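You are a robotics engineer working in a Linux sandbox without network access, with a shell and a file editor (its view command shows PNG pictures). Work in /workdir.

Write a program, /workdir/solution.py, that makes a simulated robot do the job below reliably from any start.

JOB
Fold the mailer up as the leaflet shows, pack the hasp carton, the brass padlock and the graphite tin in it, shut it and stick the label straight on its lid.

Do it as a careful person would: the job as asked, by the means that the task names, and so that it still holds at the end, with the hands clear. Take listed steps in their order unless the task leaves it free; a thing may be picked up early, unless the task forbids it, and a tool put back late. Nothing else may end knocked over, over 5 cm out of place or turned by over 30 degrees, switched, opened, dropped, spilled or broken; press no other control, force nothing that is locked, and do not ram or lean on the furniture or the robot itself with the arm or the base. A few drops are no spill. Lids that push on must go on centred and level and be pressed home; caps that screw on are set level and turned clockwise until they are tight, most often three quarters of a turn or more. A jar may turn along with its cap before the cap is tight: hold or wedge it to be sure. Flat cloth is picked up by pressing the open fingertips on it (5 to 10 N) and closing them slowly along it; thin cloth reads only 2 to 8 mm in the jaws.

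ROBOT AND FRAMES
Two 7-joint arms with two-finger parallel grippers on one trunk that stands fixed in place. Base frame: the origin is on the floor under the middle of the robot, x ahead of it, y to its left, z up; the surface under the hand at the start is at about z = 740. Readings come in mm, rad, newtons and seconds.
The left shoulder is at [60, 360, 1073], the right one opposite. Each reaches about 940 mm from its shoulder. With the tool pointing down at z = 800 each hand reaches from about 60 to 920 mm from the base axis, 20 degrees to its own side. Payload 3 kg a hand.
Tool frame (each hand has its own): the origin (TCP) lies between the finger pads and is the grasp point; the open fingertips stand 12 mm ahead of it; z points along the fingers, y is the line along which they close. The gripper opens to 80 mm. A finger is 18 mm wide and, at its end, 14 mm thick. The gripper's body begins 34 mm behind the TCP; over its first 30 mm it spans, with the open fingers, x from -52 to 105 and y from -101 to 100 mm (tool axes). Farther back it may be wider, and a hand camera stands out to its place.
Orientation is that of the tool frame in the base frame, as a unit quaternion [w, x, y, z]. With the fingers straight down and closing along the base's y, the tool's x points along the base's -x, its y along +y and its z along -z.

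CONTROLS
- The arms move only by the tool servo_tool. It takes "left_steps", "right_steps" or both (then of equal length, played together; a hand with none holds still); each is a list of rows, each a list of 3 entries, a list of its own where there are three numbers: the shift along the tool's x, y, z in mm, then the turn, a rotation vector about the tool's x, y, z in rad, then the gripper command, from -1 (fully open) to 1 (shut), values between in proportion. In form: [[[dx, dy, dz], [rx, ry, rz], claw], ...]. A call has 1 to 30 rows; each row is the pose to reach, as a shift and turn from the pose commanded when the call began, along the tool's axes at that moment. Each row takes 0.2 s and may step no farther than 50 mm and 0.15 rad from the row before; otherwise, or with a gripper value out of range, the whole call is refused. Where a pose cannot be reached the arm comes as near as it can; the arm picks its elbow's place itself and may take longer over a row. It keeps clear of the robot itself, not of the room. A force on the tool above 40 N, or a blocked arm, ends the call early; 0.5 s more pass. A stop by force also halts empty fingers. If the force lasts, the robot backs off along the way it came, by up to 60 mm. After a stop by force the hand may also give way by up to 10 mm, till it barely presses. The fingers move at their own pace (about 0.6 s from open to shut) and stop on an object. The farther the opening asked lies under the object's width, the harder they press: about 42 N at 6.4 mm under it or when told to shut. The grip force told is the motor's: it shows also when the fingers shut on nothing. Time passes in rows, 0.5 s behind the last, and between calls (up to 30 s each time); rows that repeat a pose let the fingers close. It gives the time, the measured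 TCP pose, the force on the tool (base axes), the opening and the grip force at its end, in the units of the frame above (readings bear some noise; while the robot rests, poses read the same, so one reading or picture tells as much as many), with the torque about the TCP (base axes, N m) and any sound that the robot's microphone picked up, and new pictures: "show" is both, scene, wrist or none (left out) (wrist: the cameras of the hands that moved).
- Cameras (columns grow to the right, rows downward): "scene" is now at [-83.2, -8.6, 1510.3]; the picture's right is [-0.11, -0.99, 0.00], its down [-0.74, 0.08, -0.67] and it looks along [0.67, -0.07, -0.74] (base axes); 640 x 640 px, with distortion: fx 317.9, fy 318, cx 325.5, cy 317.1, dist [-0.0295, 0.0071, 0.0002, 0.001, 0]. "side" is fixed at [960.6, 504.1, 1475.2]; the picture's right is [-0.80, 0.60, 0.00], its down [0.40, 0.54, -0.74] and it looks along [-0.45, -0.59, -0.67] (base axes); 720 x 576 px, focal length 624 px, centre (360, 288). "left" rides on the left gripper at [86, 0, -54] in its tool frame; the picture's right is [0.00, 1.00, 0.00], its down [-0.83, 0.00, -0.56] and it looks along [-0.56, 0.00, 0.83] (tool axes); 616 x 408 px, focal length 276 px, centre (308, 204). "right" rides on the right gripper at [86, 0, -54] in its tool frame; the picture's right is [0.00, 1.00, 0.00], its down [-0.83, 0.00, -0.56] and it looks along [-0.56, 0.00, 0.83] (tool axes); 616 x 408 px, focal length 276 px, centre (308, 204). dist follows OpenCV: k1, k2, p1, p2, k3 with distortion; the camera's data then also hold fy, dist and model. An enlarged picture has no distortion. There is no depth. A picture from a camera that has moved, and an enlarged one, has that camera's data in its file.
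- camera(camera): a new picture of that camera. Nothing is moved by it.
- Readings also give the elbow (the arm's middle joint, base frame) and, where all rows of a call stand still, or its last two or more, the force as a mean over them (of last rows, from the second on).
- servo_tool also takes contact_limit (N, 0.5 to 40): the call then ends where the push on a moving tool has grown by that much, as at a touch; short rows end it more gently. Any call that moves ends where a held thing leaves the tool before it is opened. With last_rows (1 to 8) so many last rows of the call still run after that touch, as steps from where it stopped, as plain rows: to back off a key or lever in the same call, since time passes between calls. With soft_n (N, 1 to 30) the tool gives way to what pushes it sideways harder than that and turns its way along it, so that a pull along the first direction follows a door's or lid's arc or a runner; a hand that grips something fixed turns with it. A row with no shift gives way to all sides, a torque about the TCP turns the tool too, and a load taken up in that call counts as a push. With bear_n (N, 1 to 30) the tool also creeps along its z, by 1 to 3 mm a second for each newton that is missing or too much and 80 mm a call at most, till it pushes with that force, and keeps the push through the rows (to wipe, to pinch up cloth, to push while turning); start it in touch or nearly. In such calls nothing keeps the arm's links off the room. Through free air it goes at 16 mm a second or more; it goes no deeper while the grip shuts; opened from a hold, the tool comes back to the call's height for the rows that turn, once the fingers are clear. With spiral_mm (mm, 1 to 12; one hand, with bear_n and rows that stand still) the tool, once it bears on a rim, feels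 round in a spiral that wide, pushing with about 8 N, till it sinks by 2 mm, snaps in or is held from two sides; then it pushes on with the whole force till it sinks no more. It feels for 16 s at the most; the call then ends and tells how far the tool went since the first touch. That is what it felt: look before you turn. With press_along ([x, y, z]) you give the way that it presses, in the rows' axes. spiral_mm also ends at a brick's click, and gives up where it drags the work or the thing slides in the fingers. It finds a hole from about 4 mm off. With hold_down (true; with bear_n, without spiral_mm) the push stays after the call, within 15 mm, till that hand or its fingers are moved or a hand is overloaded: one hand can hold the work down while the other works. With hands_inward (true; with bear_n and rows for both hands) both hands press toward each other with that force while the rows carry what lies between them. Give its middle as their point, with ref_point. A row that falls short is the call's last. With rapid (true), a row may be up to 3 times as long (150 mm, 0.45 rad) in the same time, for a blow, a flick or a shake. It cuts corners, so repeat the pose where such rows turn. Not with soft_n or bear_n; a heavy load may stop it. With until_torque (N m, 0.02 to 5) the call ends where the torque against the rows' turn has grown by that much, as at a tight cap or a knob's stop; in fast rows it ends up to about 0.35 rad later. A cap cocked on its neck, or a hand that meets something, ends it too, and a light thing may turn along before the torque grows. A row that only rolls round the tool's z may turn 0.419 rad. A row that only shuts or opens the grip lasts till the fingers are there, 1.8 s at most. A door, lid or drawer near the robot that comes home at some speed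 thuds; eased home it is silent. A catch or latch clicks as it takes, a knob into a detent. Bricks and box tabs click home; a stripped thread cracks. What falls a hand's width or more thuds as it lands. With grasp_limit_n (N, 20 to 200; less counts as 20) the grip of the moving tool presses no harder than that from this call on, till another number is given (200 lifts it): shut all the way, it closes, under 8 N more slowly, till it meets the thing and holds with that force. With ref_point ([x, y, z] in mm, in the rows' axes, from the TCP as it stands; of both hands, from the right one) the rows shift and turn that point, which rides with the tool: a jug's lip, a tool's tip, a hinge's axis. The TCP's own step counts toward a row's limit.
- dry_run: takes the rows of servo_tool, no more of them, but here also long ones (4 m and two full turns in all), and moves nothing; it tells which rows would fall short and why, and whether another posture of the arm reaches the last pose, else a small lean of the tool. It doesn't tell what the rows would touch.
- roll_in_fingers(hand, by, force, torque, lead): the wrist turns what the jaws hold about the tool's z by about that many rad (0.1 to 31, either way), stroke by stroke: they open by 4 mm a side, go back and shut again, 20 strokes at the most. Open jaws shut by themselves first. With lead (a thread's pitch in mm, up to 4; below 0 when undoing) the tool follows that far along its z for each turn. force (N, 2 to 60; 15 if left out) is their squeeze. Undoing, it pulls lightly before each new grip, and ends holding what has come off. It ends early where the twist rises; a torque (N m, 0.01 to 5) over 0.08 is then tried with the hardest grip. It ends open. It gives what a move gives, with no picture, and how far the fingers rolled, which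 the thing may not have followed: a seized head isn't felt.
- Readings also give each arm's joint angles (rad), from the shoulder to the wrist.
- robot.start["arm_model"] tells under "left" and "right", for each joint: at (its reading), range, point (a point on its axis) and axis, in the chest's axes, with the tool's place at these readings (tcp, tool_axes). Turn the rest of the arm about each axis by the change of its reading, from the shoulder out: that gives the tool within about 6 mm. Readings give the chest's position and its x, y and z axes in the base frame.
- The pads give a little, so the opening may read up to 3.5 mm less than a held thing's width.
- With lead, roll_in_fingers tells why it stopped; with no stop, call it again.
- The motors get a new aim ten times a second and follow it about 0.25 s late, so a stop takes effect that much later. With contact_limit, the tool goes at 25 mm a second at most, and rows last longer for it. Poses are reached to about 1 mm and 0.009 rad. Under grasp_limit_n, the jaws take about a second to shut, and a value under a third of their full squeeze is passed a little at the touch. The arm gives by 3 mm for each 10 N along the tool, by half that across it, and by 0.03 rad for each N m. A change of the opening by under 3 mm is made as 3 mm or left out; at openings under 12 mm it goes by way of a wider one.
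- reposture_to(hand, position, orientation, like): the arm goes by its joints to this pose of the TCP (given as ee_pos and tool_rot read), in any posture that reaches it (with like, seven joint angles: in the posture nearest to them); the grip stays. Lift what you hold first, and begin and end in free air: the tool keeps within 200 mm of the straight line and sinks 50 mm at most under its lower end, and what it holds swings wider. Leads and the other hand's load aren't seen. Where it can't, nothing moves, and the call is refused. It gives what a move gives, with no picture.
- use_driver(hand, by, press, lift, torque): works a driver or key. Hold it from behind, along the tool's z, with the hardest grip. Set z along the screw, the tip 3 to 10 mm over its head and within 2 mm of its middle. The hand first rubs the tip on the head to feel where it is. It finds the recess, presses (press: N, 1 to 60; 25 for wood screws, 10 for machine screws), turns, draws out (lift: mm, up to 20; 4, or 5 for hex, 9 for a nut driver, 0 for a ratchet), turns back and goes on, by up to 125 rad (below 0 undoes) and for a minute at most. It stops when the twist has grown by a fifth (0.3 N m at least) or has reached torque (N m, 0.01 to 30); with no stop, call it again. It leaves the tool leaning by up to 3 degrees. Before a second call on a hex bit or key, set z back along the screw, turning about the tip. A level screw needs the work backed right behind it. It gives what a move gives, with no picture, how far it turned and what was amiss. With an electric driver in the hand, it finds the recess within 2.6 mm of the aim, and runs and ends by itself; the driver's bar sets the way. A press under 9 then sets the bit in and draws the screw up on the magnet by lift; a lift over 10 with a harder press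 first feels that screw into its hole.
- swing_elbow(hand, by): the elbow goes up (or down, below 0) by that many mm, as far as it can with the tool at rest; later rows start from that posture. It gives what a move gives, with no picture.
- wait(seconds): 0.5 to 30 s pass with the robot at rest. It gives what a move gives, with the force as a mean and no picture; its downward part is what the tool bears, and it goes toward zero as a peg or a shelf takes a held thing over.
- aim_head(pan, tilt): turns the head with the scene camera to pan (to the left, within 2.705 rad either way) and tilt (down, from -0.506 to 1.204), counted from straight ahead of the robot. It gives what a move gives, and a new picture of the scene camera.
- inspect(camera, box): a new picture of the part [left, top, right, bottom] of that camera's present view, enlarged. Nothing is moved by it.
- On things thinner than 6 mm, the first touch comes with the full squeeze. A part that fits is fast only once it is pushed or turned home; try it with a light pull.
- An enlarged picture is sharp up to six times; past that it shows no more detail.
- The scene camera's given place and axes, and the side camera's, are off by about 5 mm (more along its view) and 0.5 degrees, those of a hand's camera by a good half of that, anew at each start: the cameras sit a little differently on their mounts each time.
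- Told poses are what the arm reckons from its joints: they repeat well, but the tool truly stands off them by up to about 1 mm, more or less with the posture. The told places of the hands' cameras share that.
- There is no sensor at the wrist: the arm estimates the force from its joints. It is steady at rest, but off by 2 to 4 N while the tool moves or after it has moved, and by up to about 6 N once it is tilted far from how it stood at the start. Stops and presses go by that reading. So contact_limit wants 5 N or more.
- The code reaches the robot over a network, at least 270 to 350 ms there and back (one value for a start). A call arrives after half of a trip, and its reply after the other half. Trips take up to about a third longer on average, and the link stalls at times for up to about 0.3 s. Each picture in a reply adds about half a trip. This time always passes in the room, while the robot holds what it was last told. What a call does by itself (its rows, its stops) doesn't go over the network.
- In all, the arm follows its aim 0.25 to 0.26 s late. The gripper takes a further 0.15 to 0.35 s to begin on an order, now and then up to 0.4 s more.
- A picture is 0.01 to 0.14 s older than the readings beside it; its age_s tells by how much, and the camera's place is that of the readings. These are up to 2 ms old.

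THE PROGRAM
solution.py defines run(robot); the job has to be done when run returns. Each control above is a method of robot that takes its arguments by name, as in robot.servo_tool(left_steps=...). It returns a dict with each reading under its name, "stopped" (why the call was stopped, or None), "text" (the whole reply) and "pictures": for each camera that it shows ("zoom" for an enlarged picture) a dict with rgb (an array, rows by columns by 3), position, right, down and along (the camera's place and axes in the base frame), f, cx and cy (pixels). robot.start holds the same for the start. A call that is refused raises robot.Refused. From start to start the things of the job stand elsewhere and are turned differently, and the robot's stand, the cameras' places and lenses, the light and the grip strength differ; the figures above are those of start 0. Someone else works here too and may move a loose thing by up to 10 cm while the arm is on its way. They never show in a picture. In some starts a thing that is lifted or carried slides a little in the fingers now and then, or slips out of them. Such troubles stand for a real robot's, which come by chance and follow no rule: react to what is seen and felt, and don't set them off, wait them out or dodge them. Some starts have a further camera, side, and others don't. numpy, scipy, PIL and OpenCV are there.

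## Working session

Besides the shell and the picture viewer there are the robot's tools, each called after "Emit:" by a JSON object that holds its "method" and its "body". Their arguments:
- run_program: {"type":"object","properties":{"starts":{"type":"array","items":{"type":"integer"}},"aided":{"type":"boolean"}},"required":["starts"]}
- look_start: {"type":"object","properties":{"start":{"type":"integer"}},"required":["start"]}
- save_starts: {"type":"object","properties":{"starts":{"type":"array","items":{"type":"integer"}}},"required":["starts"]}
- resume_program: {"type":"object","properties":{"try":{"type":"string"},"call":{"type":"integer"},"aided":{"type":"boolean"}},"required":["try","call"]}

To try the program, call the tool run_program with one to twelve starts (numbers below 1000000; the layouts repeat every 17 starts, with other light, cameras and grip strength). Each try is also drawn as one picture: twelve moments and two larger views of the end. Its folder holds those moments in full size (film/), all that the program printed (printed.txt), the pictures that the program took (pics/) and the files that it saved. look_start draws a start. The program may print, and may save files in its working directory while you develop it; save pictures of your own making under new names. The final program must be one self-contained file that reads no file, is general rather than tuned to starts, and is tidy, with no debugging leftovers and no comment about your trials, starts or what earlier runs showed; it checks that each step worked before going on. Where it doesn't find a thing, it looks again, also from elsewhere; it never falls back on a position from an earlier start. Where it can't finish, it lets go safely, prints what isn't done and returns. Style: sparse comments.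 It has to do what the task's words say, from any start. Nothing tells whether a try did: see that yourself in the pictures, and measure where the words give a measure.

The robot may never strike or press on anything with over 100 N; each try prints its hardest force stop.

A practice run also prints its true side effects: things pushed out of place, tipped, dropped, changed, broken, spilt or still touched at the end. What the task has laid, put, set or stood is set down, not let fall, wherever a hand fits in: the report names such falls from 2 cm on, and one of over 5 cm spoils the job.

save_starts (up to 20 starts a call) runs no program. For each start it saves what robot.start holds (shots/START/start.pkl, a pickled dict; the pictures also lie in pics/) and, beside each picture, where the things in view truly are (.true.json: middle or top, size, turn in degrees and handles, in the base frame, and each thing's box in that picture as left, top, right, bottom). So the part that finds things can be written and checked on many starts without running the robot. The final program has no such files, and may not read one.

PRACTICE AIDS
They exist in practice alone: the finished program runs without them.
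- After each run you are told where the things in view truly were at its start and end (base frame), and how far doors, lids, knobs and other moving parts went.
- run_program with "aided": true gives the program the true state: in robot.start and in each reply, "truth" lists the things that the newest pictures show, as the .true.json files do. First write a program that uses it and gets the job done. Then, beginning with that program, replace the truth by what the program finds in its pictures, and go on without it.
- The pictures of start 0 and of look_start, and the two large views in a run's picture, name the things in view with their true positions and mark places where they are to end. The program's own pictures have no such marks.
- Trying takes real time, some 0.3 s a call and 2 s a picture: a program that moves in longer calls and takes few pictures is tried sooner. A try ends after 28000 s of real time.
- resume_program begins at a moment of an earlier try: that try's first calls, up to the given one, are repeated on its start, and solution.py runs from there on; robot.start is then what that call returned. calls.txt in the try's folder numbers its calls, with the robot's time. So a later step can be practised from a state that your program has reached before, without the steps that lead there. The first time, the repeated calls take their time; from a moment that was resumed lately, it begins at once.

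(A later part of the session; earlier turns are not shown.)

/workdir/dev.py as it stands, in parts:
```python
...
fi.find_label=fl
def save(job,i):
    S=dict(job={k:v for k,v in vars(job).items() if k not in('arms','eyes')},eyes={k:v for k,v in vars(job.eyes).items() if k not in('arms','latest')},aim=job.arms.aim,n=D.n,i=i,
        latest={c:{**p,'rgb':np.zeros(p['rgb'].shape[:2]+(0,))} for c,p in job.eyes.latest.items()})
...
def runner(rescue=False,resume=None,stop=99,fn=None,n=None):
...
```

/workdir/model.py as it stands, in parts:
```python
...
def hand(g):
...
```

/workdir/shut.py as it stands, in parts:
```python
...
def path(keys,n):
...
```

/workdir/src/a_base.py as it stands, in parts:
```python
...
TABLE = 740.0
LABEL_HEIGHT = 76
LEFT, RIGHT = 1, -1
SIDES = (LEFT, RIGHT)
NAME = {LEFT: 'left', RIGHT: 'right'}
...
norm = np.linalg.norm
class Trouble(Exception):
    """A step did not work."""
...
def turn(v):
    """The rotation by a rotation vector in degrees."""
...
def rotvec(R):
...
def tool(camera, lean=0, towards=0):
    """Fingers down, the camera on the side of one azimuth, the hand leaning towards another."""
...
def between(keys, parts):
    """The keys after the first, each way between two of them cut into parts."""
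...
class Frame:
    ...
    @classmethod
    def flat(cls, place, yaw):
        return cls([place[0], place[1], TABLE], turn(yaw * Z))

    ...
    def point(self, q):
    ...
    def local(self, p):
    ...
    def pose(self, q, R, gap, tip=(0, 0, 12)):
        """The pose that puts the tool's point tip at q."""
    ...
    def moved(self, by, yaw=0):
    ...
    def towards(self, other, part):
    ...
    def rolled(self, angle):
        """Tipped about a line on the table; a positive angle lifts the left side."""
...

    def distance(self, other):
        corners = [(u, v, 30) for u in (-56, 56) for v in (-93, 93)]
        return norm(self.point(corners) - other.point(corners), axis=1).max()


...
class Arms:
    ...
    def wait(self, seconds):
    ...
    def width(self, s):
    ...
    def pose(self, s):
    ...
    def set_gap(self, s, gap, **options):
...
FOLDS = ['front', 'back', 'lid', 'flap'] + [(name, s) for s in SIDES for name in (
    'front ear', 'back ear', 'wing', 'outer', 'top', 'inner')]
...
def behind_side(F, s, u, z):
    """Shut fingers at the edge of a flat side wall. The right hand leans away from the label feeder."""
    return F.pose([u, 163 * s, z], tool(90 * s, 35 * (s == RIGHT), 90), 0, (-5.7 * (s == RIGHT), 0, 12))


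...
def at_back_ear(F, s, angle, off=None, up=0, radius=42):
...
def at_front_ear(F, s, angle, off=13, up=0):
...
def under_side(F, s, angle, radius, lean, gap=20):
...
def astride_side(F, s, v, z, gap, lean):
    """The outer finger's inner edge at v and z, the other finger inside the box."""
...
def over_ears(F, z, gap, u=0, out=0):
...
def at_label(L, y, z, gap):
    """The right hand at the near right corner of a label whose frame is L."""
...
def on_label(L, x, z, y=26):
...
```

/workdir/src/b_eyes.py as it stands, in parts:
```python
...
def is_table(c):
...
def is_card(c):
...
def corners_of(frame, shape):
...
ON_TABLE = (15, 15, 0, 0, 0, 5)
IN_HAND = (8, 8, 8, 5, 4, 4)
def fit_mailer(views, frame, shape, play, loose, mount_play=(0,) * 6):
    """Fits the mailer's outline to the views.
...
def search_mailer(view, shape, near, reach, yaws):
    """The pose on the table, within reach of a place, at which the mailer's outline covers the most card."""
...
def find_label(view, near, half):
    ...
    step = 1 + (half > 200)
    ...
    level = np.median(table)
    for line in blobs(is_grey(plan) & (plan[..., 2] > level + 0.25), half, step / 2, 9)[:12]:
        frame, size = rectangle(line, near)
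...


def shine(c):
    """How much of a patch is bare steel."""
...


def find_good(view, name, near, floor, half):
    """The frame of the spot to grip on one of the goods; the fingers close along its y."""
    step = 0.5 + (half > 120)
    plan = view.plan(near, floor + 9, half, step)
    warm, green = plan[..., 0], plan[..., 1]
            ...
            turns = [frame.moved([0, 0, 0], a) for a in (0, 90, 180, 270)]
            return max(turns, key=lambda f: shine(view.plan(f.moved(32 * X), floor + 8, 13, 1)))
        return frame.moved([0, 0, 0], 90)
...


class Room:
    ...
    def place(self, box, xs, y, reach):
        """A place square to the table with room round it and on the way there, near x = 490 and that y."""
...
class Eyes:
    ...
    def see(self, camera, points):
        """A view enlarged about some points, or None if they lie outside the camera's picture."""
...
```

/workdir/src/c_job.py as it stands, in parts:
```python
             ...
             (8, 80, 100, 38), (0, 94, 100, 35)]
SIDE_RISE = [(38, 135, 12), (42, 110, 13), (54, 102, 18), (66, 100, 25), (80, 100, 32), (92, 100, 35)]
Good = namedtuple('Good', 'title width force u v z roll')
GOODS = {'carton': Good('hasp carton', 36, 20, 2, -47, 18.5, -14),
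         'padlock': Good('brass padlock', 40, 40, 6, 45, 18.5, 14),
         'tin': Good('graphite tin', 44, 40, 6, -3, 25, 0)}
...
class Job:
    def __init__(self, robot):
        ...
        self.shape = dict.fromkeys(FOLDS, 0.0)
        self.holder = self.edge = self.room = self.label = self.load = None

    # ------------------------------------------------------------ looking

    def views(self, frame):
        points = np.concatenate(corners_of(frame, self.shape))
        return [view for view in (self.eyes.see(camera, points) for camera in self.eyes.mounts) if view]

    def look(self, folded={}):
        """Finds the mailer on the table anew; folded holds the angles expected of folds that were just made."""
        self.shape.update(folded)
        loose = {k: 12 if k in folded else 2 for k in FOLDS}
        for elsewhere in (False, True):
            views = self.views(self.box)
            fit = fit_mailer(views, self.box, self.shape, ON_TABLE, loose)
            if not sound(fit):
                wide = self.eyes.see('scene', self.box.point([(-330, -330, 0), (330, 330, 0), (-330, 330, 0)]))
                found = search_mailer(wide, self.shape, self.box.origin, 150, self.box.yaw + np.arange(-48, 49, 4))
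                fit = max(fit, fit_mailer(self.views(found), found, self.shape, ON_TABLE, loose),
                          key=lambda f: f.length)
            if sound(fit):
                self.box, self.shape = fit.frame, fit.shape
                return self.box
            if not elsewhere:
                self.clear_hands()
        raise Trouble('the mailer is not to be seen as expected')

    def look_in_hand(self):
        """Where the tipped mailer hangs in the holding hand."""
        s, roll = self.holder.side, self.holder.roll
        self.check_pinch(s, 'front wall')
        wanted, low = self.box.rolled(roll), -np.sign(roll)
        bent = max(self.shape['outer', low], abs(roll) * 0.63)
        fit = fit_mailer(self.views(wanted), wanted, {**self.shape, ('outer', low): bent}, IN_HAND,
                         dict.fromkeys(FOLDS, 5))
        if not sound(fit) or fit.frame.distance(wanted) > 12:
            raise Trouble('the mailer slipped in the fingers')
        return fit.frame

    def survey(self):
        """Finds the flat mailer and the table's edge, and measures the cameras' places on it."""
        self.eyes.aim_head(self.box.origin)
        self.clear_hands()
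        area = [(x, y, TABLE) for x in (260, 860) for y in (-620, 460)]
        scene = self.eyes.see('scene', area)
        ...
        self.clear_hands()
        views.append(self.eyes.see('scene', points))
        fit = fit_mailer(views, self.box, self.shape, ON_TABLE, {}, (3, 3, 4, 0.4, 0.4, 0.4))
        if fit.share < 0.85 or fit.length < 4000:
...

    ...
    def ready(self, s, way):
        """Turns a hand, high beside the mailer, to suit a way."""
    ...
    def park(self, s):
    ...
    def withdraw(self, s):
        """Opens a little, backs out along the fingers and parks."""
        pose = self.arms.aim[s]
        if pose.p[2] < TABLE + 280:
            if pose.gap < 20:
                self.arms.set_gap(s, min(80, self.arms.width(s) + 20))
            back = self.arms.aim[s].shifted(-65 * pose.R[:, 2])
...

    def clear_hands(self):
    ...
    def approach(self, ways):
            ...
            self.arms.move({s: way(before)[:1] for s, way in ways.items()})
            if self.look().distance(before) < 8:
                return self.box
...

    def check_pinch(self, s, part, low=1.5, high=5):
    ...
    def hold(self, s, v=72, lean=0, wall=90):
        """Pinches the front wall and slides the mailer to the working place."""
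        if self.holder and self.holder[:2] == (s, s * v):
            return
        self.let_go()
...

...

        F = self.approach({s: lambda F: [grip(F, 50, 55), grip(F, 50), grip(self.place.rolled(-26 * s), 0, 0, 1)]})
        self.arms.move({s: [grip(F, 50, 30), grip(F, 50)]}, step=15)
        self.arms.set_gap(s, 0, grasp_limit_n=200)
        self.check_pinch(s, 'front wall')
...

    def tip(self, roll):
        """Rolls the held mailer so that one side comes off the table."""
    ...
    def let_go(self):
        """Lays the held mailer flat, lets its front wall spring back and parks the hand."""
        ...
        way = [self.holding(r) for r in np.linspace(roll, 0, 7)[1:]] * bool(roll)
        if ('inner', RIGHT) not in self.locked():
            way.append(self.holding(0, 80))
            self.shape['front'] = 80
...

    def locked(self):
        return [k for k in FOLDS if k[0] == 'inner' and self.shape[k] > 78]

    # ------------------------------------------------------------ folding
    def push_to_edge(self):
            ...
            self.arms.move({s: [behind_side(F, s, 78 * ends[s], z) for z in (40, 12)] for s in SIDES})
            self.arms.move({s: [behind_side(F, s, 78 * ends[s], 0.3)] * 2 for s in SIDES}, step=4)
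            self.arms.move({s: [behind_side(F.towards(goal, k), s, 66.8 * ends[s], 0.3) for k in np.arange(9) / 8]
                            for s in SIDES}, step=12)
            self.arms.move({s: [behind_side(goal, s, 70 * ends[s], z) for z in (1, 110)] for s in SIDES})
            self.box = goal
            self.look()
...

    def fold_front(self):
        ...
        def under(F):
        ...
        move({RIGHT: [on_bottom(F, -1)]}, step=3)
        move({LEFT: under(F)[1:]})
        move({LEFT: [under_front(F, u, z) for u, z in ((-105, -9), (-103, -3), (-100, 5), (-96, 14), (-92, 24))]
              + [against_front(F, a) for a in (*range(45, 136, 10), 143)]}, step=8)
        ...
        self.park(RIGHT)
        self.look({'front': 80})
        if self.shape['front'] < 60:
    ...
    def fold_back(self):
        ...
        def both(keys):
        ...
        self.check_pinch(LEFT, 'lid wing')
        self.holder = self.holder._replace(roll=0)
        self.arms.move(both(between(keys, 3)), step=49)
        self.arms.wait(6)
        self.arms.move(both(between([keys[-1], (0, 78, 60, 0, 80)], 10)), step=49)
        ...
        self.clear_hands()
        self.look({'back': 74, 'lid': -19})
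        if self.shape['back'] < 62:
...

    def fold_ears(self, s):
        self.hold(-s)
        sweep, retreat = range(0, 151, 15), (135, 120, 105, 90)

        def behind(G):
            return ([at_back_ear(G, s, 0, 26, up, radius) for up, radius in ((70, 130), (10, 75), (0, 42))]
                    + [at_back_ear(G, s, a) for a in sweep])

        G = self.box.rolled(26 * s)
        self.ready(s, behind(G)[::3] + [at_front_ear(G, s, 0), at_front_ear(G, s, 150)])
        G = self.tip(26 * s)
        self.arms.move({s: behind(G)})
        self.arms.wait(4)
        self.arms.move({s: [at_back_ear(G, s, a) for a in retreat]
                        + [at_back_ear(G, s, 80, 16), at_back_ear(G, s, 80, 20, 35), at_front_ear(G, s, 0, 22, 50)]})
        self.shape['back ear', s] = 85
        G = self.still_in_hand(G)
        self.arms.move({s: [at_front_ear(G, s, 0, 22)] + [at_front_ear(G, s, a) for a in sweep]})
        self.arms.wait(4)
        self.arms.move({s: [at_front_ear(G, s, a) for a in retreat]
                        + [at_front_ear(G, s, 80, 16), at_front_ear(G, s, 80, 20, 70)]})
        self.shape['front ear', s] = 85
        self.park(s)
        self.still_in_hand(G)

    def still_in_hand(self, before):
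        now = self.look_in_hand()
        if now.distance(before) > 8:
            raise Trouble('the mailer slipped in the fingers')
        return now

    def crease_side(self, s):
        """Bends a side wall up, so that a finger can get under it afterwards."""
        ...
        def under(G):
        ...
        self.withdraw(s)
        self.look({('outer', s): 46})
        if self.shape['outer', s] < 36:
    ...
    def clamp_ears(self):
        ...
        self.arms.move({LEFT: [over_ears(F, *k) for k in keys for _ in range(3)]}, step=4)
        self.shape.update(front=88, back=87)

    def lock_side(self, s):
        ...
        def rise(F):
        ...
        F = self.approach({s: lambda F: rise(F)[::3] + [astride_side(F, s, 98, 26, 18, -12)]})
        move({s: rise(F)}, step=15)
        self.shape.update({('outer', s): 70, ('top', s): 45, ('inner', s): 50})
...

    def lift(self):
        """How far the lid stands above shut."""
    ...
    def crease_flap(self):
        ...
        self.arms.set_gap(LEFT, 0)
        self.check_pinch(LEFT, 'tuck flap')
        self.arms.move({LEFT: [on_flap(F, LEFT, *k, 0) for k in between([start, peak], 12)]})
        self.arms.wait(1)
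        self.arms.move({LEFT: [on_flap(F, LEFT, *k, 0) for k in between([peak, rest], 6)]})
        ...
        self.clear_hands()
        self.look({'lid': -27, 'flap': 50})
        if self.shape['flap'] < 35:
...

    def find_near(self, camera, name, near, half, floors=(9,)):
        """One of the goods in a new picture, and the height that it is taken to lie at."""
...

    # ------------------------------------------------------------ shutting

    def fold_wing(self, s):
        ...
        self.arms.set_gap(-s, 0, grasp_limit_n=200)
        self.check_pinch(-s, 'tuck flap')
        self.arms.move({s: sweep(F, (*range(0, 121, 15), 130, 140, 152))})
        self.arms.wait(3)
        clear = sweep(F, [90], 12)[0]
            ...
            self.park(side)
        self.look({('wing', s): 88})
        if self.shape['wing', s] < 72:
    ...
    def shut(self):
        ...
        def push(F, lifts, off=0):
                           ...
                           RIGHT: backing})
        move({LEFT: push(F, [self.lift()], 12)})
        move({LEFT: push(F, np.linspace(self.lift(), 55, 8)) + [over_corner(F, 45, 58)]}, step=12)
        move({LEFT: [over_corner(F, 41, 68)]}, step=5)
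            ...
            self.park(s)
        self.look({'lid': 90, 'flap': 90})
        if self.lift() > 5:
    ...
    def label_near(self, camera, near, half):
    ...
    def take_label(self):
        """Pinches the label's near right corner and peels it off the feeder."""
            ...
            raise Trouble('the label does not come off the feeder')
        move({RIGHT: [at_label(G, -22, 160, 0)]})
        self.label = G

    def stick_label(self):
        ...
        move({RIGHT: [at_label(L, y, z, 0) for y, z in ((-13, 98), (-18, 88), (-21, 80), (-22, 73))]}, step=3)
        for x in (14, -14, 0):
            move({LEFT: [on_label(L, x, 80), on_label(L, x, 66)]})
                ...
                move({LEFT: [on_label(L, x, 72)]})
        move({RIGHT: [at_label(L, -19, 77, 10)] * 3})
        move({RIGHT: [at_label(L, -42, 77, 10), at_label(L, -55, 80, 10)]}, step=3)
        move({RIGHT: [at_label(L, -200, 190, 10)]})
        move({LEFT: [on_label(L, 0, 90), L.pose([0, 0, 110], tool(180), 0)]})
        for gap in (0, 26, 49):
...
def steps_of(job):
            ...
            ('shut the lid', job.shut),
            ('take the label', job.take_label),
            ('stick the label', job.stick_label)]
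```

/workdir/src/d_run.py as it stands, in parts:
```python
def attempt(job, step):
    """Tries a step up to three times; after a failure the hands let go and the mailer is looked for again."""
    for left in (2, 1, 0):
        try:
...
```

View /workdir/tmp/a.png

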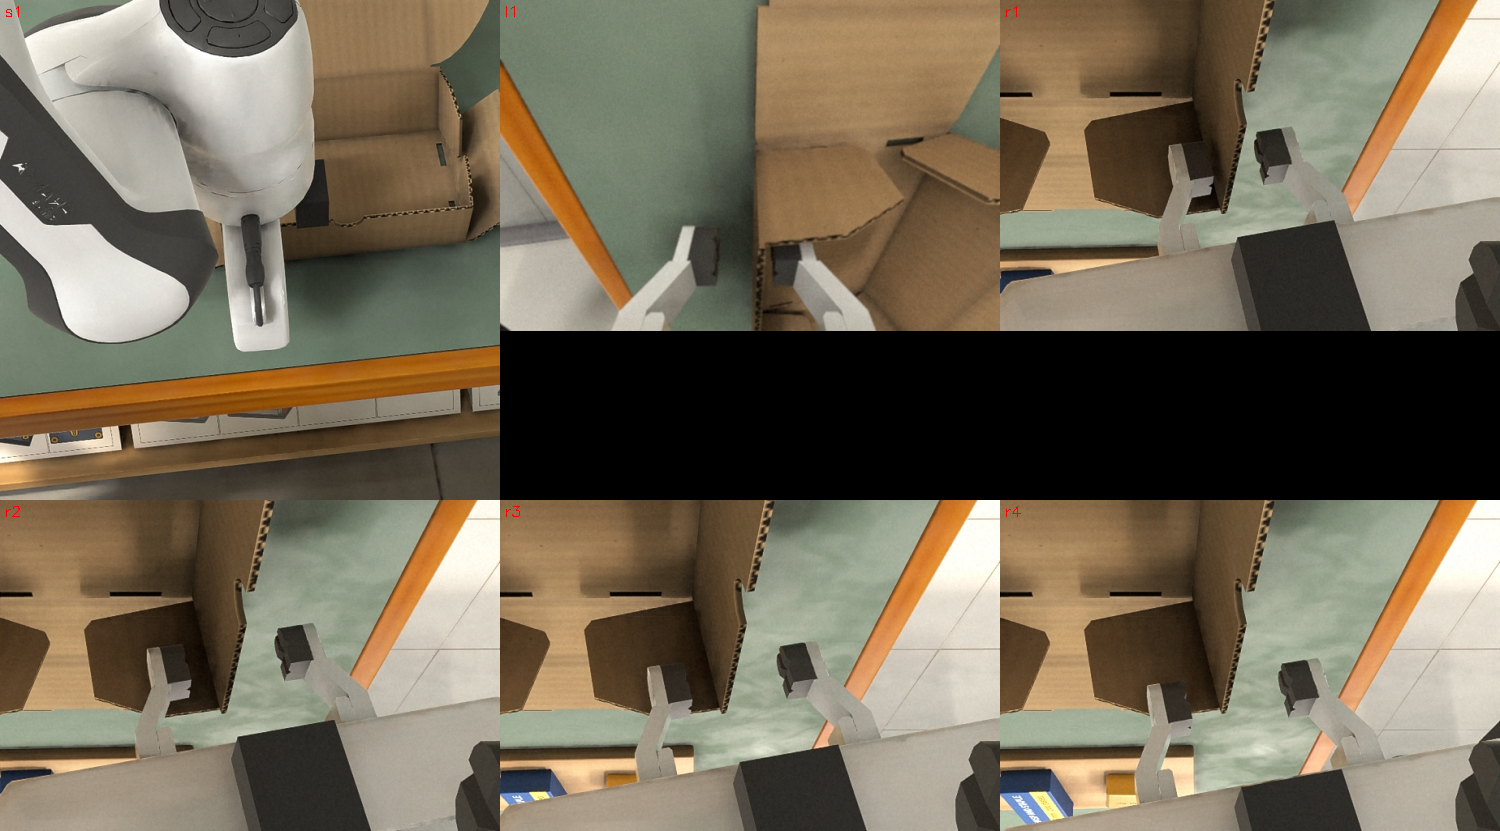

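```bash
cd /workdir && cp -r src src_063 && python3 - <<'E'
import re
def sub(f,a,b,n=1):
    s=open(f).read(); assert s.count(a)>=1,(f,a); assert n==0 or s.count(a)==n,(f,a,s.count(a)); open(f,'w').write(s.replace(a,b))
A,B,C,D='src/a_base.py','src/b_eyes.py','src/c_job.py','src/d_run.py'
sub(A,"0, (-5.7 * (s == RIGHT), 0, 12))","0, (-8.7 * (s == RIGHT), 0, 12))")
sub(A,'''    def distance(self, other):
        corners = [(u, v, 30) for u in (-56, 56) for v in (-93, 93)]
        return norm(self.point(corners) - other.point(corners), axis=1).max()
''','''    def distance(self, other, points=((-56, -93, 30), (-56, 93, 30), (56, -93, 30), (56, 93, 30))):
        return norm(self.point(points) - other.point(points), axis=1).max()

    def angle(self, other):
        return np.degrees(norm(rotvec(self.axes.T @ other.axes)))

    def carried(self, start, end):
        """Where this frame goes with a move that takes start to end."""
        return Frame(end.point(start.local(self.origin)), end.axes @ start.axes.T @ self.axes)
''')
sub(A,"LABEL_HEIGHT = 76\n","LABEL_HEIGHT, LID_HEIGHT, BOARD_HEIGHT = 76, 61, 9\n")
# eyes
sub(B,"half, step / 2, 9)[:12]","half, step / 2, 14)[:12]")
sub(B,'''def shine(c):''','''def find_laid_label(view, near):
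    """The frame of the label on the lid. Only its left part counts; the rest may be held off the lid."""
    x, y = np.abs(np.arange(-32, 32.5, 0.5))[:, None], np.arange(-48, 48.5, 0.5)
    inside, around = (x < 25) & (y < 38), (x < 30) & (y < 43)
    template = np.float32((y > -12) * (around * 1 - inside * 2 + ((x < 20) & (y < 33))))
    best = (0.55 * (template > 0).sum(), None)
    for yaw in np.arange(-24, 24.5, 0.5):
        frame = near.moved([0, 0, 0], yaw)
        card = np.float32(is_card(view.plan(frame, LID_HEIGHT + 1, 75, 0.5)))
        _, score, _, (column, row) = cv2.minMaxLoc(cv2.matchTemplate(card, template, cv2.TM_CCORR))
        best = max(best, (score, frame.moved([row / 2 - 43, column / 2 - 27, 0])), key=lambda b: b[0])
    return best[1]


def shine(c):''')
sub(B,'''def find_good(view, name, near, floor, half):
    """The frame of the spot to grip on one of the goods; the fingers close along its y."""
    step = 0.5 + (half > 120)
    plan = view.plan(near, floor + 9, half, step)''','''def find_good(view, name, near, half):
    """The frame under the spot to grip on one of the goods, at near's height; the fingers close along its y."""
    step = 0.5 + (half > 120)
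    plan = view.plan(near, 9, half, step)''')
sub(B,"f.moved(32 * X), floor + 8, 13, 1)","f.moved(32 * X), 8, 13, 1)")
sub(A,'''    def flat(cls, place, yaw):
        return cls([place[0], place[1], TABLE], turn(yaw * Z))''','''    def flat(cls, place, yaw, height=0):
        return cls([place[0], place[1], TABLE + height], turn(yaw * Z))''')
# job
s=open(C).read()
def block(start,end,new):
    global s
    i=s.index(start); j=s.index(end,i); s=s[:i]+new+s[j:]
def rep(a,b):
    global s
    assert s.count(a)==1,(a,s.count(a)); s=s.replace(a,b)
rep('''        self.holder = self.edge = self.room = self.label = self.load = None
''','''        self.outcomes = [{}]
        self.holder = self.edge = self.room = None
''')
block("    def views(self, frame):","    def survey(self):",'''    def views(self, frame):
        points = np.concatenate([c for folds in self.outcomes for c in corners_of(frame, {**self.shape, **folds})])
        views = [view for view in (self.eyes.see(camera, points) for camera in self.eyes.mounts) if view]
        if not views:
            raise Trouble('the mailer is out of sight')
        return views

    def expect(self, names, *angles):
        """Notes how the folds about to be worked may stand afterwards, the wanted way first."""
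        self.outcomes = [dict(zip(names, np.atleast_1d(a))) for a in angles]

    def fit(self, frame, play=ON_TABLE, slack=2, bent={}):
        views = self.views(frame)
        fits = [fit_mailer(views, frame, {**self.shape, **folds, **bent}, play,
                           {k: 12 if k in folds else slack for k in FOLDS}) for folds in self.outcomes]
        return max(fits, key=lambda fit: fit.length + 30 * (fit is fits[0]))

    def look(self):
        """Finds the mailer on the table anew, and how the folds stand that were last worked."""
        for elsewhere in (False, True):
            fit = self.fit(self.box)
            if not sound(fit):
                wide = self.eyes.see('scene', self.box.point([(-330, -330, 0), (330, 330, 0), (-330, 330, 0)]))
                found = search_mailer(wide, fit.shape, self.box.origin, 150, self.box.yaw + np.arange(-48, 49, 4))
                fit = max(fit, self.fit(found), key=lambda fit: fit.length)
            if sound(fit):
                self.box, self.shape, self.outcomes = fit.frame, fit.shape, [{}]
                return self.box
            if not elsewhere:
                self.clear_hands()
        raise Trouble('the mailer is not to be seen as expected')

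    def look_in_hand(self, before=None):
        """Where the tipped mailer hangs in the holding hand."""
        s, v, _, _, roll, _ = self.holder
        self.check_pinch(s, 'front wall')
        wanted, low = before or self.box.rolled(roll), ('outer', -np.sign(roll))
        fit = self.fit(wanted, IN_HAND, 5, {low: max(self.shape[low], abs(roll) * 0.5)})
        if (not sound(fit) or fit.frame.distance(wanted, [(-56, v, 48)]) > 8
                or fit.frame.angle(wanted) > (5 if before else 9)):
            raise Trouble('the mailer slipped in the fingers')
        self.shape.update({k: fit.shape[k] for k in self.outcomes[0]})
        self.outcomes = [{}]
        return fit.frame

''')
rep('''        views.append(self.eyes.see('scene', points))
''','''        views = [view for view in views + [self.eyes.see('scene', points)] if view]
''')
rep('''            if pose.gap < 20:
                self.arms.set_gap(s, min(80, self.arms.width(s) + 20))''','''            if pose.gap < 20 and self.arms.width(s) > 1:
                self.arms.set_gap(s, max(45, self.arms.width(s) + 10))''')
rep('"""Opens a little, backs out along the fingers and parks."""','"""Lets go, backs out along the fingers and parks."""')
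rep('''        if self.holder and self.holder[:2] == (s, s * v):
            return''','''        if self.holder and self.holder[:2] == (s, s * v) and self.arms.width(s) > 1.5:
            return''')
rep('''        self.arms.move({s: [grip(F, 50, 30), grip(F, 50)]}, step=15)
''','''        if not self.arms.move({s: [grip(F, 50, 30), grip(F, 50)]}, step=10, contact_limit=12):
            raise Trouble(f'the {NAME[s]} hand met something at the front wall')
''')
rep('''        if ('inner', RIGHT) not in self.locked():
''','''        if not self.locked(RIGHT):
''')
rep('''    def locked(self):
        return [k for k in FOLDS if k[0] == 'inner' and self.shape[k] > 78]
''','''    def locked(self, s):
        return self.shape['outer', s] > 80 and self.shape['inner', s] > 75
''')
rep('''            self.arms.move({s: [behind_side(F, s, 78 * ends[s], 0.3)] * 2 for s in SIDES}, step=4)
            self.arms.move({s: [behind_side(F.towards(goal, k), s, 66.8 * ends[s], 0.3) for k in np.arange(9) / 8]
                            for s in SIDES}, step=12)
            self.arms.move({s: [behind_side(goal, s, 70 * ends[s], z) for z in (1, 110)] for s in SIDES})
''','''            # The fingertips feel for the table, and then skim just above it.
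            self.arms.move({s: [behind_side(F, s, 78 * ends[s], -2)] * 3 for s in SIDES}, step=4)
            skim = {s: self.arms.pose(s).p[2] - self.arms.aim[s].p[2] - 0.6 for s in SIDES}
            self.arms.move({s: [behind_side(F, s, 78 * ends[s], skim[s])]
                            + [behind_side(F.towards(goal, k), s, 66.8 * ends[s], skim[s]) for k in np.arange(9) / 8]
                            for s in SIDES}, step=12)
            self.arms.move({s: [behind_side(goal, s, 70 * ends[s], z) for z in (skim[s], 110)] for s in SIDES})
''')
rep('''        move({LEFT: under(F)[1:]})
''','''        self.expect(['front'], 80, 40, 0)
        move({LEFT: under(F)[1:]})
''')
rep("self.look({'front': 80})","self.look()")
rep('''        self.holder = self.holder._replace(roll=0)
        self.arms.move(both(between(keys, 3)), step=49)''','''        self.holder = self.holder._replace(roll=0)
        self.expect(['back', 'lid'], (74, -19), (40, -12), (5, 0))
        self.arms.move(both(between(keys, 3)), step=49)''')
rep("self.look({'back': 74, 'lid': -19})","self.look()")
block("    def fold_ears(self, s):","    def crease_side(self, s):",'''    def fold_ears(self, s):
        self.hold(-s)
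        sweep, retreat = range(0, 151, 15), (135, 120, 105, 90)
        back, front = ('back ear', s), ('front ear', s)

        def behind(G):
            return [at_back_ear(G, s, 0, 26, up, radius) for up, radius in ((70, 130), (10, 75), (0, 42))]

        G = self.box.rolled(26 * s)
        self.ready(s, behind(G)[:1] + [ear(G, s, a) for ear in (at_back_ear, at_front_ear) for a in (0, 75, 150)])
        G = self.tip(26 * s)
        if self.shape[back] < 76:
            self.expect([back], 85, 45, 0)
            self.arms.move({s: behind(G) + [at_back_ear(G, s, a) for a in sweep]})
            self.arms.wait(4)
            self.arms.move({s: [at_back_ear(G, s, a) for a in retreat]
                            + [at_back_ear(G, s, 80, 16), at_back_ear(G, s, 80, 20, 35)]})
        self.arms.move({s: [at_front_ear(G, s, 0, 22, 50)]})
        G = self.look_in_hand(G)
        self.expect([front], 85, 45, 0)
        self.arms.move({s: [at_front_ear(G, s, 0, 22)] + [at_front_ear(G, s, a) for a in sweep]})
        self.arms.wait(4)
        self.arms.move({s: [at_front_ear(G, s, a) for a in retreat]
                        + [at_front_ear(G, s, 80, 16), at_front_ear(G, s, 80, 20, 70)]})
        self.park(s)
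        self.look_in_hand(G)
        if min(self.shape[back], self.shape[front]) < 70:
            raise Trouble(f'the {NAME[s]} ears are not folded in')

''')
rep('''        self.holder = self.holder._replace(roll=0)
        self.arms.move({s: [under_side(F.rolled(k[0] * s)''','''        self.holder = self.holder._replace(roll=0)
        self.expect([('outer', s)], 46, 22, 0)
        self.arms.move({s: [under_side(F.rolled(k[0] * s)''')
rep("self.look({('outer', s): 46})","self.look()")
rep('''        self.shape.update(front=88, back=87)
''','''        self.expect(['front', 'back'], (88, 88), (80, 73))
''')
block("        move({s: rise(F)}, step=15)","    def lift(self):",'''        walls = (88, 88) if s == LEFT else (80, 73)
        self.expect(['front', 'back', ('front ear', s), ('back ear', s), ('outer', s), ('top', s), ('inner', s)],
                    (90, 90, 90, 90, 90, 86, 94), (*walls, 85, 85, 52, 50, 55), (*walls, 85, 85, 46, 6, 2))
        move({s: rise(F)}, step=15)
        roof = between([(105, 49.5, 50, 35), (96, 47, 50, 35), (95.5, 42, 50, 20), (95.5, 34, 42, 8)], 4)
        move({s: [astride_side(F, s, *k) for k in [(105, 49.5, 50, 35)] + roof]}, step=6)
        clicks = self.arms.clicks
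        for _ in range(3):
            for k in SQUEEZE:
                move({s: [astride_side(F, s, *k)] * 3}, step=5, swivel=3.5)
            if self.arms.width(s) < 15:
                move({s: [astride_side(F, s, 97.5, 24, 17, 0)] * 3}, step=5)
                move({s: [astride_side(F, s, 97.5, 6, 17, 0)]}, step=3, contact_limit=20)
                move({s: [astride_side(F, s, 97.5, 26, 17, 0)]}, step=8)
            if self.arms.clicks > clicks:
                break
        move({s: [astride_side(F, s, 102, z, 28, 0) for z in (26, 26, 26, 110)]})
        self.park(s)
        if s == RIGHT:
            move({LEFT: [over_ears(F, 80, 50), over_ears(F, 100, 50, 0, 50)]})
            self.park(LEFT)
        self.look()
        if not self.locked(s):
            raise Trouble(f'the {NAME[s]} wall is not locked')

''')
rep('''SIDE_RISE = [''','''# Squeezing its tabs in: the outer finger's v and z, the opening, lean of the hand.
SQUEEZE = [(95.5, 27, 32, 0), (97, 26, 24, -10), (98, 26, 18, -12), (98, 27, 14, -10), (95.5, 22, 11, 0)]
SIDE_RISE = [''')
s=s.replace("""# Squeezing its tabs in: the outer finger's v and z, the opening, lean of the hand.
SQUEEZE = [(95.5, 27, 32, 0), (97, 26, 24, -10), (98, 26, 18, -12), (98, 27, 14, -10), (95.5, 22, 11, 0)]
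SIDE_RISE = [(38, 135, 12), (42, 110, 13), (54, 102, 18), (66, 100, 25), (80, 100, 32), (92, 100, 35)]
""","""SIDE_RISE = [(38, 135, 12), (42, 110, 13), (54, 102, 18), (66, 100, 25), (80, 100, 32), (92, 100, 35)]
# Squeezing its tabs in: the outer finger's v and z, the opening, lean of the hand.
SQUEEZE = [(95.5, 27, 32, 0), (97, 26, 24, -10), (98, 26, 18, -12), (98, 27, 14, -10), (95.5, 22, 11, 0)]
""")
rep('''        self.check_pinch(LEFT, 'tuck flap')
''','''        self.check_pinch(LEFT, 'tuck flap')
        self.expect(['lid', 'flap'], (-27, 50), (-22, 25), (-19, 0))
''')
rep("self.look({'lid': -27, 'flap': 50})","self.look()")
block("    def find_near(self","    # ------------------------------------------------------------ shutting",'''    def good_near(self, camera, name, near, half):
        """One of the goods in a new picture, at the height of what it lies on."""
        view = self.eyes.see(camera, near.point([(x, y, 10) for x in (-half, half) for y in (-half, half)]))
        found = view and find_good(view, name, Frame.flat(near.origin, 0, BOARD_HEIGHT), half)
        if found:
            around = view.plan(found, 0, 30, 2)
            if is_table(around).sum() > is_card(around).sum():
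                return find_good(view, name, Frame.flat(near.origin, 0), half)
        return found

    def packed(self, spot):
        return bool(spot) and np.all(np.abs(self.box.local(spot.origin)[:2]) < (50, 82))

    def search_good(self, name):
        for u, v in ((50, 330), (0, 130), (200, 420), (-100, 450)):
            near = Frame.flat(self.place.point([u, v, 0]), 0)
            found = self.good_near('scene', name, near, 200)
            if not found:
                self.arms.move({LEFT: [near.pose([-40, 0, 300], tool(150), 60)]})
                found = self.good_near('left', name, near, 200)
                self.park(LEFT)
            if found:
                return found
        raise Trouble(f'the {GOODS[name].title} was not found')

    def pack(self, name):
        good, move = GOODS[name], self.arms.move
        self.let_go()

        def grip(spot, z, gap=good.width + 20):
            camera = 180 if name == 'tin' and spot.origin[2] == TABLE else (spot.yaw - 45) % 180 + 45
            return spot.pose(z * Z, tool(camera - spot.yaw), gap, (0, 0, 6))

        def put(up, gap=0):
            u = good.u - 14 * (name == 'padlock' and grip(spot, 0).R[:, 0] @ spot.axes[:, 0] < 0)
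            return self.box.pose([u, good.v, good.z + up], turn(good.roll * X) @ tool(180), gap, (0, 0, 6))

        spot = self.search_good(name)
        self.ready(LEFT, [grip(spot, 100), grip(spot, 8), put(0)])
        for _ in range(3):
            if self.packed(spot):
                return
            move({LEFT: [grip(spot, 100)]})
            before, spot = spot, self.good_near('left', name, spot, 115)
            if not spot:
                raise Trouble(f'the {good.title} is no longer where it was seen')
            if norm(spot.origin - before.origin) < 15:
                break
        self.look()
        move({LEFT: [grip(spot, 100), grip(spot, 60)]})
        if not move({LEFT: [grip(spot, 8)]}, step=8, contact_limit=8):
            raise Trouble(f'the hand met something beside the {good.title}')
        self.arms.set_gap(LEFT, 0, grasp_limit_n=good.force)
        self.check_pinch(LEFT, good.title, good.width - 4, good.width + 3)
        via = self.box.pose([-10, 150, 90], tool(175), 0)
        if not (move({LEFT: [grip(spot, 30, 0), grip(spot, 85, 0), via, put(70), put(22)]}, step=22, carrying=True)
                and self.arms.width(LEFT) > 10):
            raise Trouble(f'the {good.title} slipped from the fingers')
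        move({LEFT: [put(0)]}, step=6, carrying=True, contact_limit=8)
        self.arms.set_gap(LEFT, good.width + 5)
        move({LEFT: [put(up, good.width + 5) for up in (30, 130)]})
        inside = self.packed(self.good_near('left', name, self.box, 110))
        self.park(LEFT)
        if not inside:
            raise Trouble(f'the {good.title} is not in the mailer')

''')
rep('''        self.check_pinch(-s, 'tuck flap')
''','''        self.check_pinch(-s, 'tuck flap')
        self.expect([('wing', s)], 88, 45, 0)
''')
rep("self.look({('wing', s): 88})","self.look()")
rep('''        move({LEFT: push(F, [self.lift()], 12)})
''','''        self.expect(['lid', 'flap'], (90, 90), (70, 80), (52, 55), (25, 50), (-5, 50), (-27, 50))
        move({LEFT: push(F, [self.lift()], 12)})
''')
rep("self.look({'lid': 90, 'flap': 90})","self.look()")
block("        self.label = G\n","        for x in (14, -14, 0):",'''
    def lay_label(self, L):
        """Lays the held label loosely on the lid at L, and corrects for how it sits in the fingers."""
        move, H = self.arms.move, L
        above = L.pose([0, 10, 280], tool(90, 15, -90), 0)
        self.ready(LEFT, [above, on_label(L, 0, 60)])
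        move({RIGHT: [at_label(H, -26, 160, 0)]}, step=25)
        move({LEFT: [above]})
        for left in (2, 1, 0):
            move({RIGHT: [at_label(H, -13, 110, 0)]}, step=12)
            move({RIGHT: [at_label(H, y, z, 0) for y, z in ((-13, 98), (-18, 88), (-21, 80), (-22, 73))]}, step=3)
            laid = self.laid_label(L)
            if not laid or not left or laid.angle(L) < 1.6 and norm(laid.origin - L.origin) < 5:
                return H, laid
            move({RIGHT: [at_label(H, y, z, 0) for y, z in ((-18, 88), (-13, 110))]}, step=4)
            H = H.carried(laid, L)

    def laid_label(self, L):
        view = self.eyes.see('left', L.point([(x, y, LID_HEIGHT) for x in (-75, 75) for y in (-75, 75)]))
        return view and find_laid_label(view, L)

    def stick_label(self):
        move = self.arms.move
        self.look()
        feeder = self.take_label()
        H, L = self.lay_label(self.look().moved(-20 * Y))
        if not L and self.label_near('scene', feeder, 110):
            raise Trouble('the label stayed on the feeder')
        L = L or H
        move({LEFT: [on_label(L, 0, 150, 120)]})
''')
rep('''        move({RIGHT: [at_label(G, -22, 160, 0)]})
''','''        move({RIGHT: [at_label(G, -22, 160, 0)]})
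        return G
''')
rep('''        move({RIGHT: [at_label(L, -19, 77, 10)] * 3})
        move({RIGHT: [at_label(L, -42, 77, 10), at_label(L, -55, 80, 10)]}, step=3)
        move({RIGHT: [at_label(L, -200, 190, 10)]})
''','''        move({RIGHT: [at_label(H, -19, 77, 10)] * 3})
        move({RIGHT: [at_label(H, -42, 77, 10), at_label(H, -55, 80, 10)]}, step=3)
        move({RIGHT: [at_label(H, -200, 190, 10)]})
        self.park(RIGHT)
''')
rep('''        self.clear_hands()
        self.look()


def sound''','''        move({LEFT: [L.pose([0, 10, 280], tool(90, 15, -90), 49)]})
        stuck = self.laid_label(L)
        self.clear_hands()
        if not stuck or stuck.angle(self.look()) > 5:
            print('Not done: the label is not seen to lie straight on the lid.')


def sound''')
rep('''            ('take the label', job.take_label),
''','')
open(C,'w').write(s)
sub(D,"up to three times","up to five times"); sub(D,"for left in (2, 1, 0):","for left in range(4, -1, -1):")
s=open('dev.py').read()
s=s.replace("def save(job,i):","""_fll=fi.find_laid_label
def fll(view,near):
    r=_fll(view,near); t=D.T.get('label'); o=''
    if t: G=Frame.flat(t['centre'],t['yaw']+90); o=f"true {near.local(G.origin)[:2]} z {t['centre'][2]-740} {(G.yaw-near.yaw+90)%180-90:.1f}"
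    print(f'  laid[{D.n}]',r and (near.local(r.origin)[:2],round(r.yaw-near.yaw,1)),o); return r
fi.find_laid_label=fll
def save(job,i):""")
open('dev.py','w').write(s)
E
./build; cat fake.py | head -80
```

```text
import sys,pickle,inspect,collections; sys.path.insert(0,'/workdir')
import final as fi, lib0, model
from final import *
EDGE=[347,391,332,343,389,332,401,382,336,341,445,390,285,382,341,339,419]
DE=[-11,-7,4,-7,-1,0,-14,3,0,-2,-3,-5,3,2,-3,0,15]
WALL={13:-670,1:-700,9:-830,12:-830,6:-900,14:-900}
class Robot:
    class Refused(Exception): pass
LOG=collections.defaultdict(lambda:collections.defaultdict(lambda:(1e9,None)))
def site():
    st=[f for f in inspect.stack(0) if f.filename.endswith('final.py') and f.function not in('<lambda>','set_gap','move')]
    return ' < '.join(f'{f.function}:{f.lineno}' for f in st[:3])
HP={}
def handpts(g):
    g=round(g/4)*4
    if g not in HP:
        B=model.hand(g); B['wrist']=np.array([(-50,50),(-50,50),(-290,-190)],float)
        HP[g]=(B,np.concatenate([np.stack(np.meshgrid(*[np.linspace(a,c,int((c-a)/14)+2) for a,c in b]),-1).reshape(-1,3) for b in B.values()]))
    return HP[g]
class FArms(Arms):
    def setup(s,job,i,T):
        s.job,s.i=job,i; s.q={h:np.array(s.robot.start[NAME[h]+'_joint angles']) for h in SIDES}; s.t=0; s.w={}
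        L=Frame.flat(T['label']['centre'],T['label']['yaw']+90); s.feeder=L.moved(58.8*X)
        s.board=Frame.flat(T['hasp carton']['centre'],T['hasp carton']['yaw']-3)
    def note(s,k,n,v):
        if v<LOG[k][n][0]: LOG[k][n]=(v,s.i)
        s.worst[n]=min(s.worst.get(n,(1e9,)),(round(v,2),k))
    def wait(s,t): s.t+=t
    def width(s,h): return 2.6
    def check(s,k,moving):
        j=s.job; F=j.box.rolled(j.holder.roll) if j.holder else j.box
        if not hasattr(s,'key') or s.key!=(str(j.shape),str(F.origin),str(F.axes)):
            s.key=(str(j.shape),str(F.origin),str(F.axes))
            P=[]
            for c,_ in panels(j.shape):
                c=(c[:len(c)//2]+c[len(c)//2:])/2; e=np.array(between(np.r_[c,c[:1]],8)); P+=[e,(e+c.mean(0))/2,(3*e+c.mean(0))/4]
            s.P=F.point(np.concatenate(P))
        W={h:s.aim[h].p+handpts(s.aim[h].gap)[1]@s.aim[h].R.T for h in SIDES}
        for h in moving:
            p,R,g=s.aim[h]; w=W[h]; B=handpts(g)[0]
            s.note(k,'feeder',model.sdf(np.array([(-59,59),(-60,60),(0,75.)]),s.feeder.local(w)).min())
            s.note(k,'board',model.sdf(np.array([(-60,60),(-115,115),(0,25.)]),s.board.local(w)).min())
            m=w[:,0]>s.job.edge
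            if m.any(): s.note(k,'table',w[m,2].min()-740)
            s.note(k,'wall',w[:,1].min()-WALL.get(s.i,-1000))
            if p[2]<1030:
                q=(s.P-p)@R; s.note(k,'box',min(model.sdf(b,q).min() for b in B.values()))
            if norm(p-s.aim[-h].p)<400:
                q=(W[-h]-p)@R; s.note(k,'hands',min(model.sdf(b,q).min() for b in B.values()))
    def move(s,ways,step=35,swivel=8,carrying=False,**o):
        plan={h:s.rows(h,w,step,swivel) for h,w in ways.items()}; n=max(map(len,plan.values())); k=site(); s.t+=n*.2+.9
        for i in range(n):
            for h,r in plan.items():
                new=r[min(i,len(r)-1)]; s.aim[h]=new
                if i%2==(n-1)%2:
                    s.q[h],m=s.chains[h].solve(new,s.q[h],22); s.note(k,'reach',m)
            if i%2==(n-1)%2 and COLL: s.check(k,plan)
        return True
    def swing(s,h,way):
        s.q[h]=s.chains[h].posture(way)[1]; s.aim[h]=way[0]._replace(gap=s.aim[h].gap); s.t+=3
        s.note(site(),'reach',s.chains[h].solve(way[0],s.q[h],22)[1])
class FV:
    def __init__(s,a): s.a=a
    def plan(s,frame,z,half,step):
        a=np.arange(-half,half+step/2,step); P=frame.point(np.stack(np.broadcast_arrays(a[:,None],a,0),-1)); eye=np.array([-83,0,1510.]); bad=np.zeros(P.shape[:2],bool)
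        for h in(0,.3,.6,1):
            Q=P+(eye-P)*h*74/770; bad|=(np.abs(s.a.feeder.local(Q)[...,:2])<60).all(-1)
        bad|=(np.abs(s.a.board.local(P)[...,:2])<(60,115)).all(-1)|(P[...,0]>s.a.job.box.origin[0]+390)
        return np.float32(bad)[...,None]*[1,1,1]
class FJob(Job):
    def __init__(s,i):
        r=Robot(); r.start=pickle.load(open(f'/workdir/shots/{i}/start.pkl','rb')); Job.__init__(s,r); s.T=T=lib0.truths(i)
        s.arms=FArms(r); s.arms.setup(s,i,T); s.arms.worst={}; s.edge=EDGE[i]+DE[i]; s.i=i
    def survey(s):
        s.box=Frame.flat(s.T['mailer']['centre'],s.T['mailer']['yaw']+90); s.clear_hands(); s.room=Room(FV(s.arms),s.box,s.edge); s.box0=s.box
    def look(s,folded={}): s.shape.update(folded); s.arms.t+=1.5; return s.box
    def look_in_hand(s): s.arms.t+=1.5; return s.box.rolled(s.holder.roll)
    def check_pinch(s,*a): pass
    def find_near(s,camera,name,near,half,floors=(9,)):
        if near is s.box: return s.box
```

```bash
cd /workdir && python3 - <<'E'
C='src/c_job.py'; s=open(C).read()
a='''        move({s: [astride_side(F, s, 102, z, 28, 0) for z in (26, 26, 26, 110)]})
        self.park(s)
        if s == RIGHT:
            move({LEFT: [over_ears(F, 80, 50), over_ears(F, 100, 50, 0, 50)]})
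            self.park(LEFT)
'''
b='''        if s == RIGHT:
            move({LEFT: [over_ears(F, 80, 50), over_ears(F, 100, 50, 0, 50)]})
        move({s: [astride_side(F, s, 105, z, 32, 0) for z in (26, 26, 26, 110)]})
        self.park(s)
        if s == RIGHT:
            self.park(LEFT)
'''
assert a in s; open(C,'w').write(s.replace(a,b))
E
./build; cat > solution.py <<'E'
import sys; sys.path.insert(0,'/workdir')
import dev
run=dev.runner(resume=('063_start0',6),stop=9,n=201)
E
```

```text
(no output)
```

Emit:
{"method": "resume_program", "body": {"try": "063_start0", "call": 201, "aided": true}}

```text
start 0: the program ran to its end; ended at 534 s after 156 calls; force stops 0; side effects: none; picture: runs/067_start0/film.png
truly, at the start (base frame, mm): mailer middle [459.0, -24.0, 741.0], turned -71.0 degrees; hasp carton middle [544.0, 293.0, 757.0], turned -84.0 degrees; mailer inside top [462.0, -23.0, 743.0], turned -71.0 degrees; brass padlock middle [475.0, 290.0, 757.0], turned -3.0 degrees; graphite tin middle [616.0, 297.0, 757.0], turned -87.0 degrees; label middle [560.0, -371.0, 816.0], turned -105.0 degrees; mailer right back ear middle [576.0, -105.0, 741.0], turned to 0.0 degrees (shut 90.0, open 0.0); mailer right lid wing middle [653.0, -66.0, 741.0], turned to 0.0 degrees (shut 90.0, open 0.0); order board middle [544.0, 293.0, 744.0], turned -87.0 degrees; mailer right wall top middle [509.0, -170.0, 741.0], turned to 0.0 degrees (shut 90.0, open 0.0); mailer right outer wall middle [499.0, -140.0, 741.0], turned to -0.0 degrees (shut 90.0, open 0.0); mailer right inner wall middle [519.0, -200.0, 741.0], turned to 0.0 degrees (shut 90.0, open 0.0); mailer back wall middle [540.0, 4.0, 741.0], turned to -0.0 degrees (shut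 90.0, open 0.0); mailer lid middle [619.0, 31.0, 741.0], turned to -0.0 degrees (shut 90.0, open 0.0); mailer right front ear middle [416.0, -160.0, 741.0], turned to -0.0 degrees (shut 90.0, open 0.0); mailer tuck flap middle [695.0, 57.0, 741.0], turned to -0.0 degrees (shut 90.0, open 0.0)
truly, at the end (base frame, mm): mailer middle [447.0, -73.0, 789.0], turned -67.0 degrees; hasp carton middle [544.0, 293.0, 757.0], turned -84.0 degrees; mailer inside top [450.0, -71.0, 787.0], turned -67.0 degrees; brass padlock middle [475.0, 290.0, 757.0], turned -3.0 degrees; graphite tin middle [616.0, 297.0, 757.0], turned -87.0 degrees; label middle [560.0, -371.0, 816.0], turned -105.0 degrees; label feeder middle [616.0, -386.0, 777.0], turned -105.0 degrees; mailer right inner wall middle [560.0, -196.0, 825.0], turned to 1.4 degrees (shut 90.0, open 0.0); order board middle [544.0, 293.0, 744.0], turned -87.0 degrees; mailer right front ear middle [489.0, -156.0, 841.0], turned to 83.9 degrees (shut 90.0, open 0.0); mailer right wall top middle [533.0, -185.0, 812.0], turned to 5.2 degrees (shut 90.0, open 0.0); mailer left inner wall middle [377.0, 101.0, 792.0], turned to 1.3 degrees (shut 90.0, open 0.0); mailer left front ear middle [418.0, 15.0, 842.0], turned to 85.8 degrees (shut 90.0, open 0.0); mailer left wall top middle [388.0, 71.0, 791.0], turned to 1.2 degrees (shut 90.0, open 0.0); mailer right outer wall middle [506.0, -171.0, 800.0], turned to 44.5 degrees (shut 90.0, open 0.0); mailer left outer wall middle [400.0, 41.0, 790.0], turned to 0.7 degrees (shut 90.0, open 0.0)
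truly, parts that move: mailer right back ear turns from 90 (shut) to 0 (open) degrees: 0 at the start, 0 to 82.3 on the way, 82.3 at the end; mailer right lid wing turns from 90 (shut) to 0 (open) degrees: 0 at the start, 0 to 0 on the way, 0 at the end; mailer right wall top turns from 90 (shut) to 0 (open) degrees: 0 at the start, 0 to 5.2 on the way, 5.2 at the end; mailer right outer wall turns from 90 (shut) to 0 (open) degrees: -0 at the start, -0 to 44.5 on the way, 44.5 at the end; mailer right inner wall turns from 90 (shut) to 0 (open) degrees: 0 at the start, 0 to 1.4 on the way, 1.4 at the end; mailer back wall turns from 90 (shut) to 0 (open) degrees: -0 at the start, -0 to 72.4 on the way, 71.2 at the end; mailer lid turns from 90 (shut) to 0 (open) degrees: -0 at the start, -18.6 to -0 on the way, -17.9 at the end; mailer right front ear turns from 90 (shut) to 0 (open) degrees: -0 at the start, -0 to 83.9 on the way, 83.9 at the end
```

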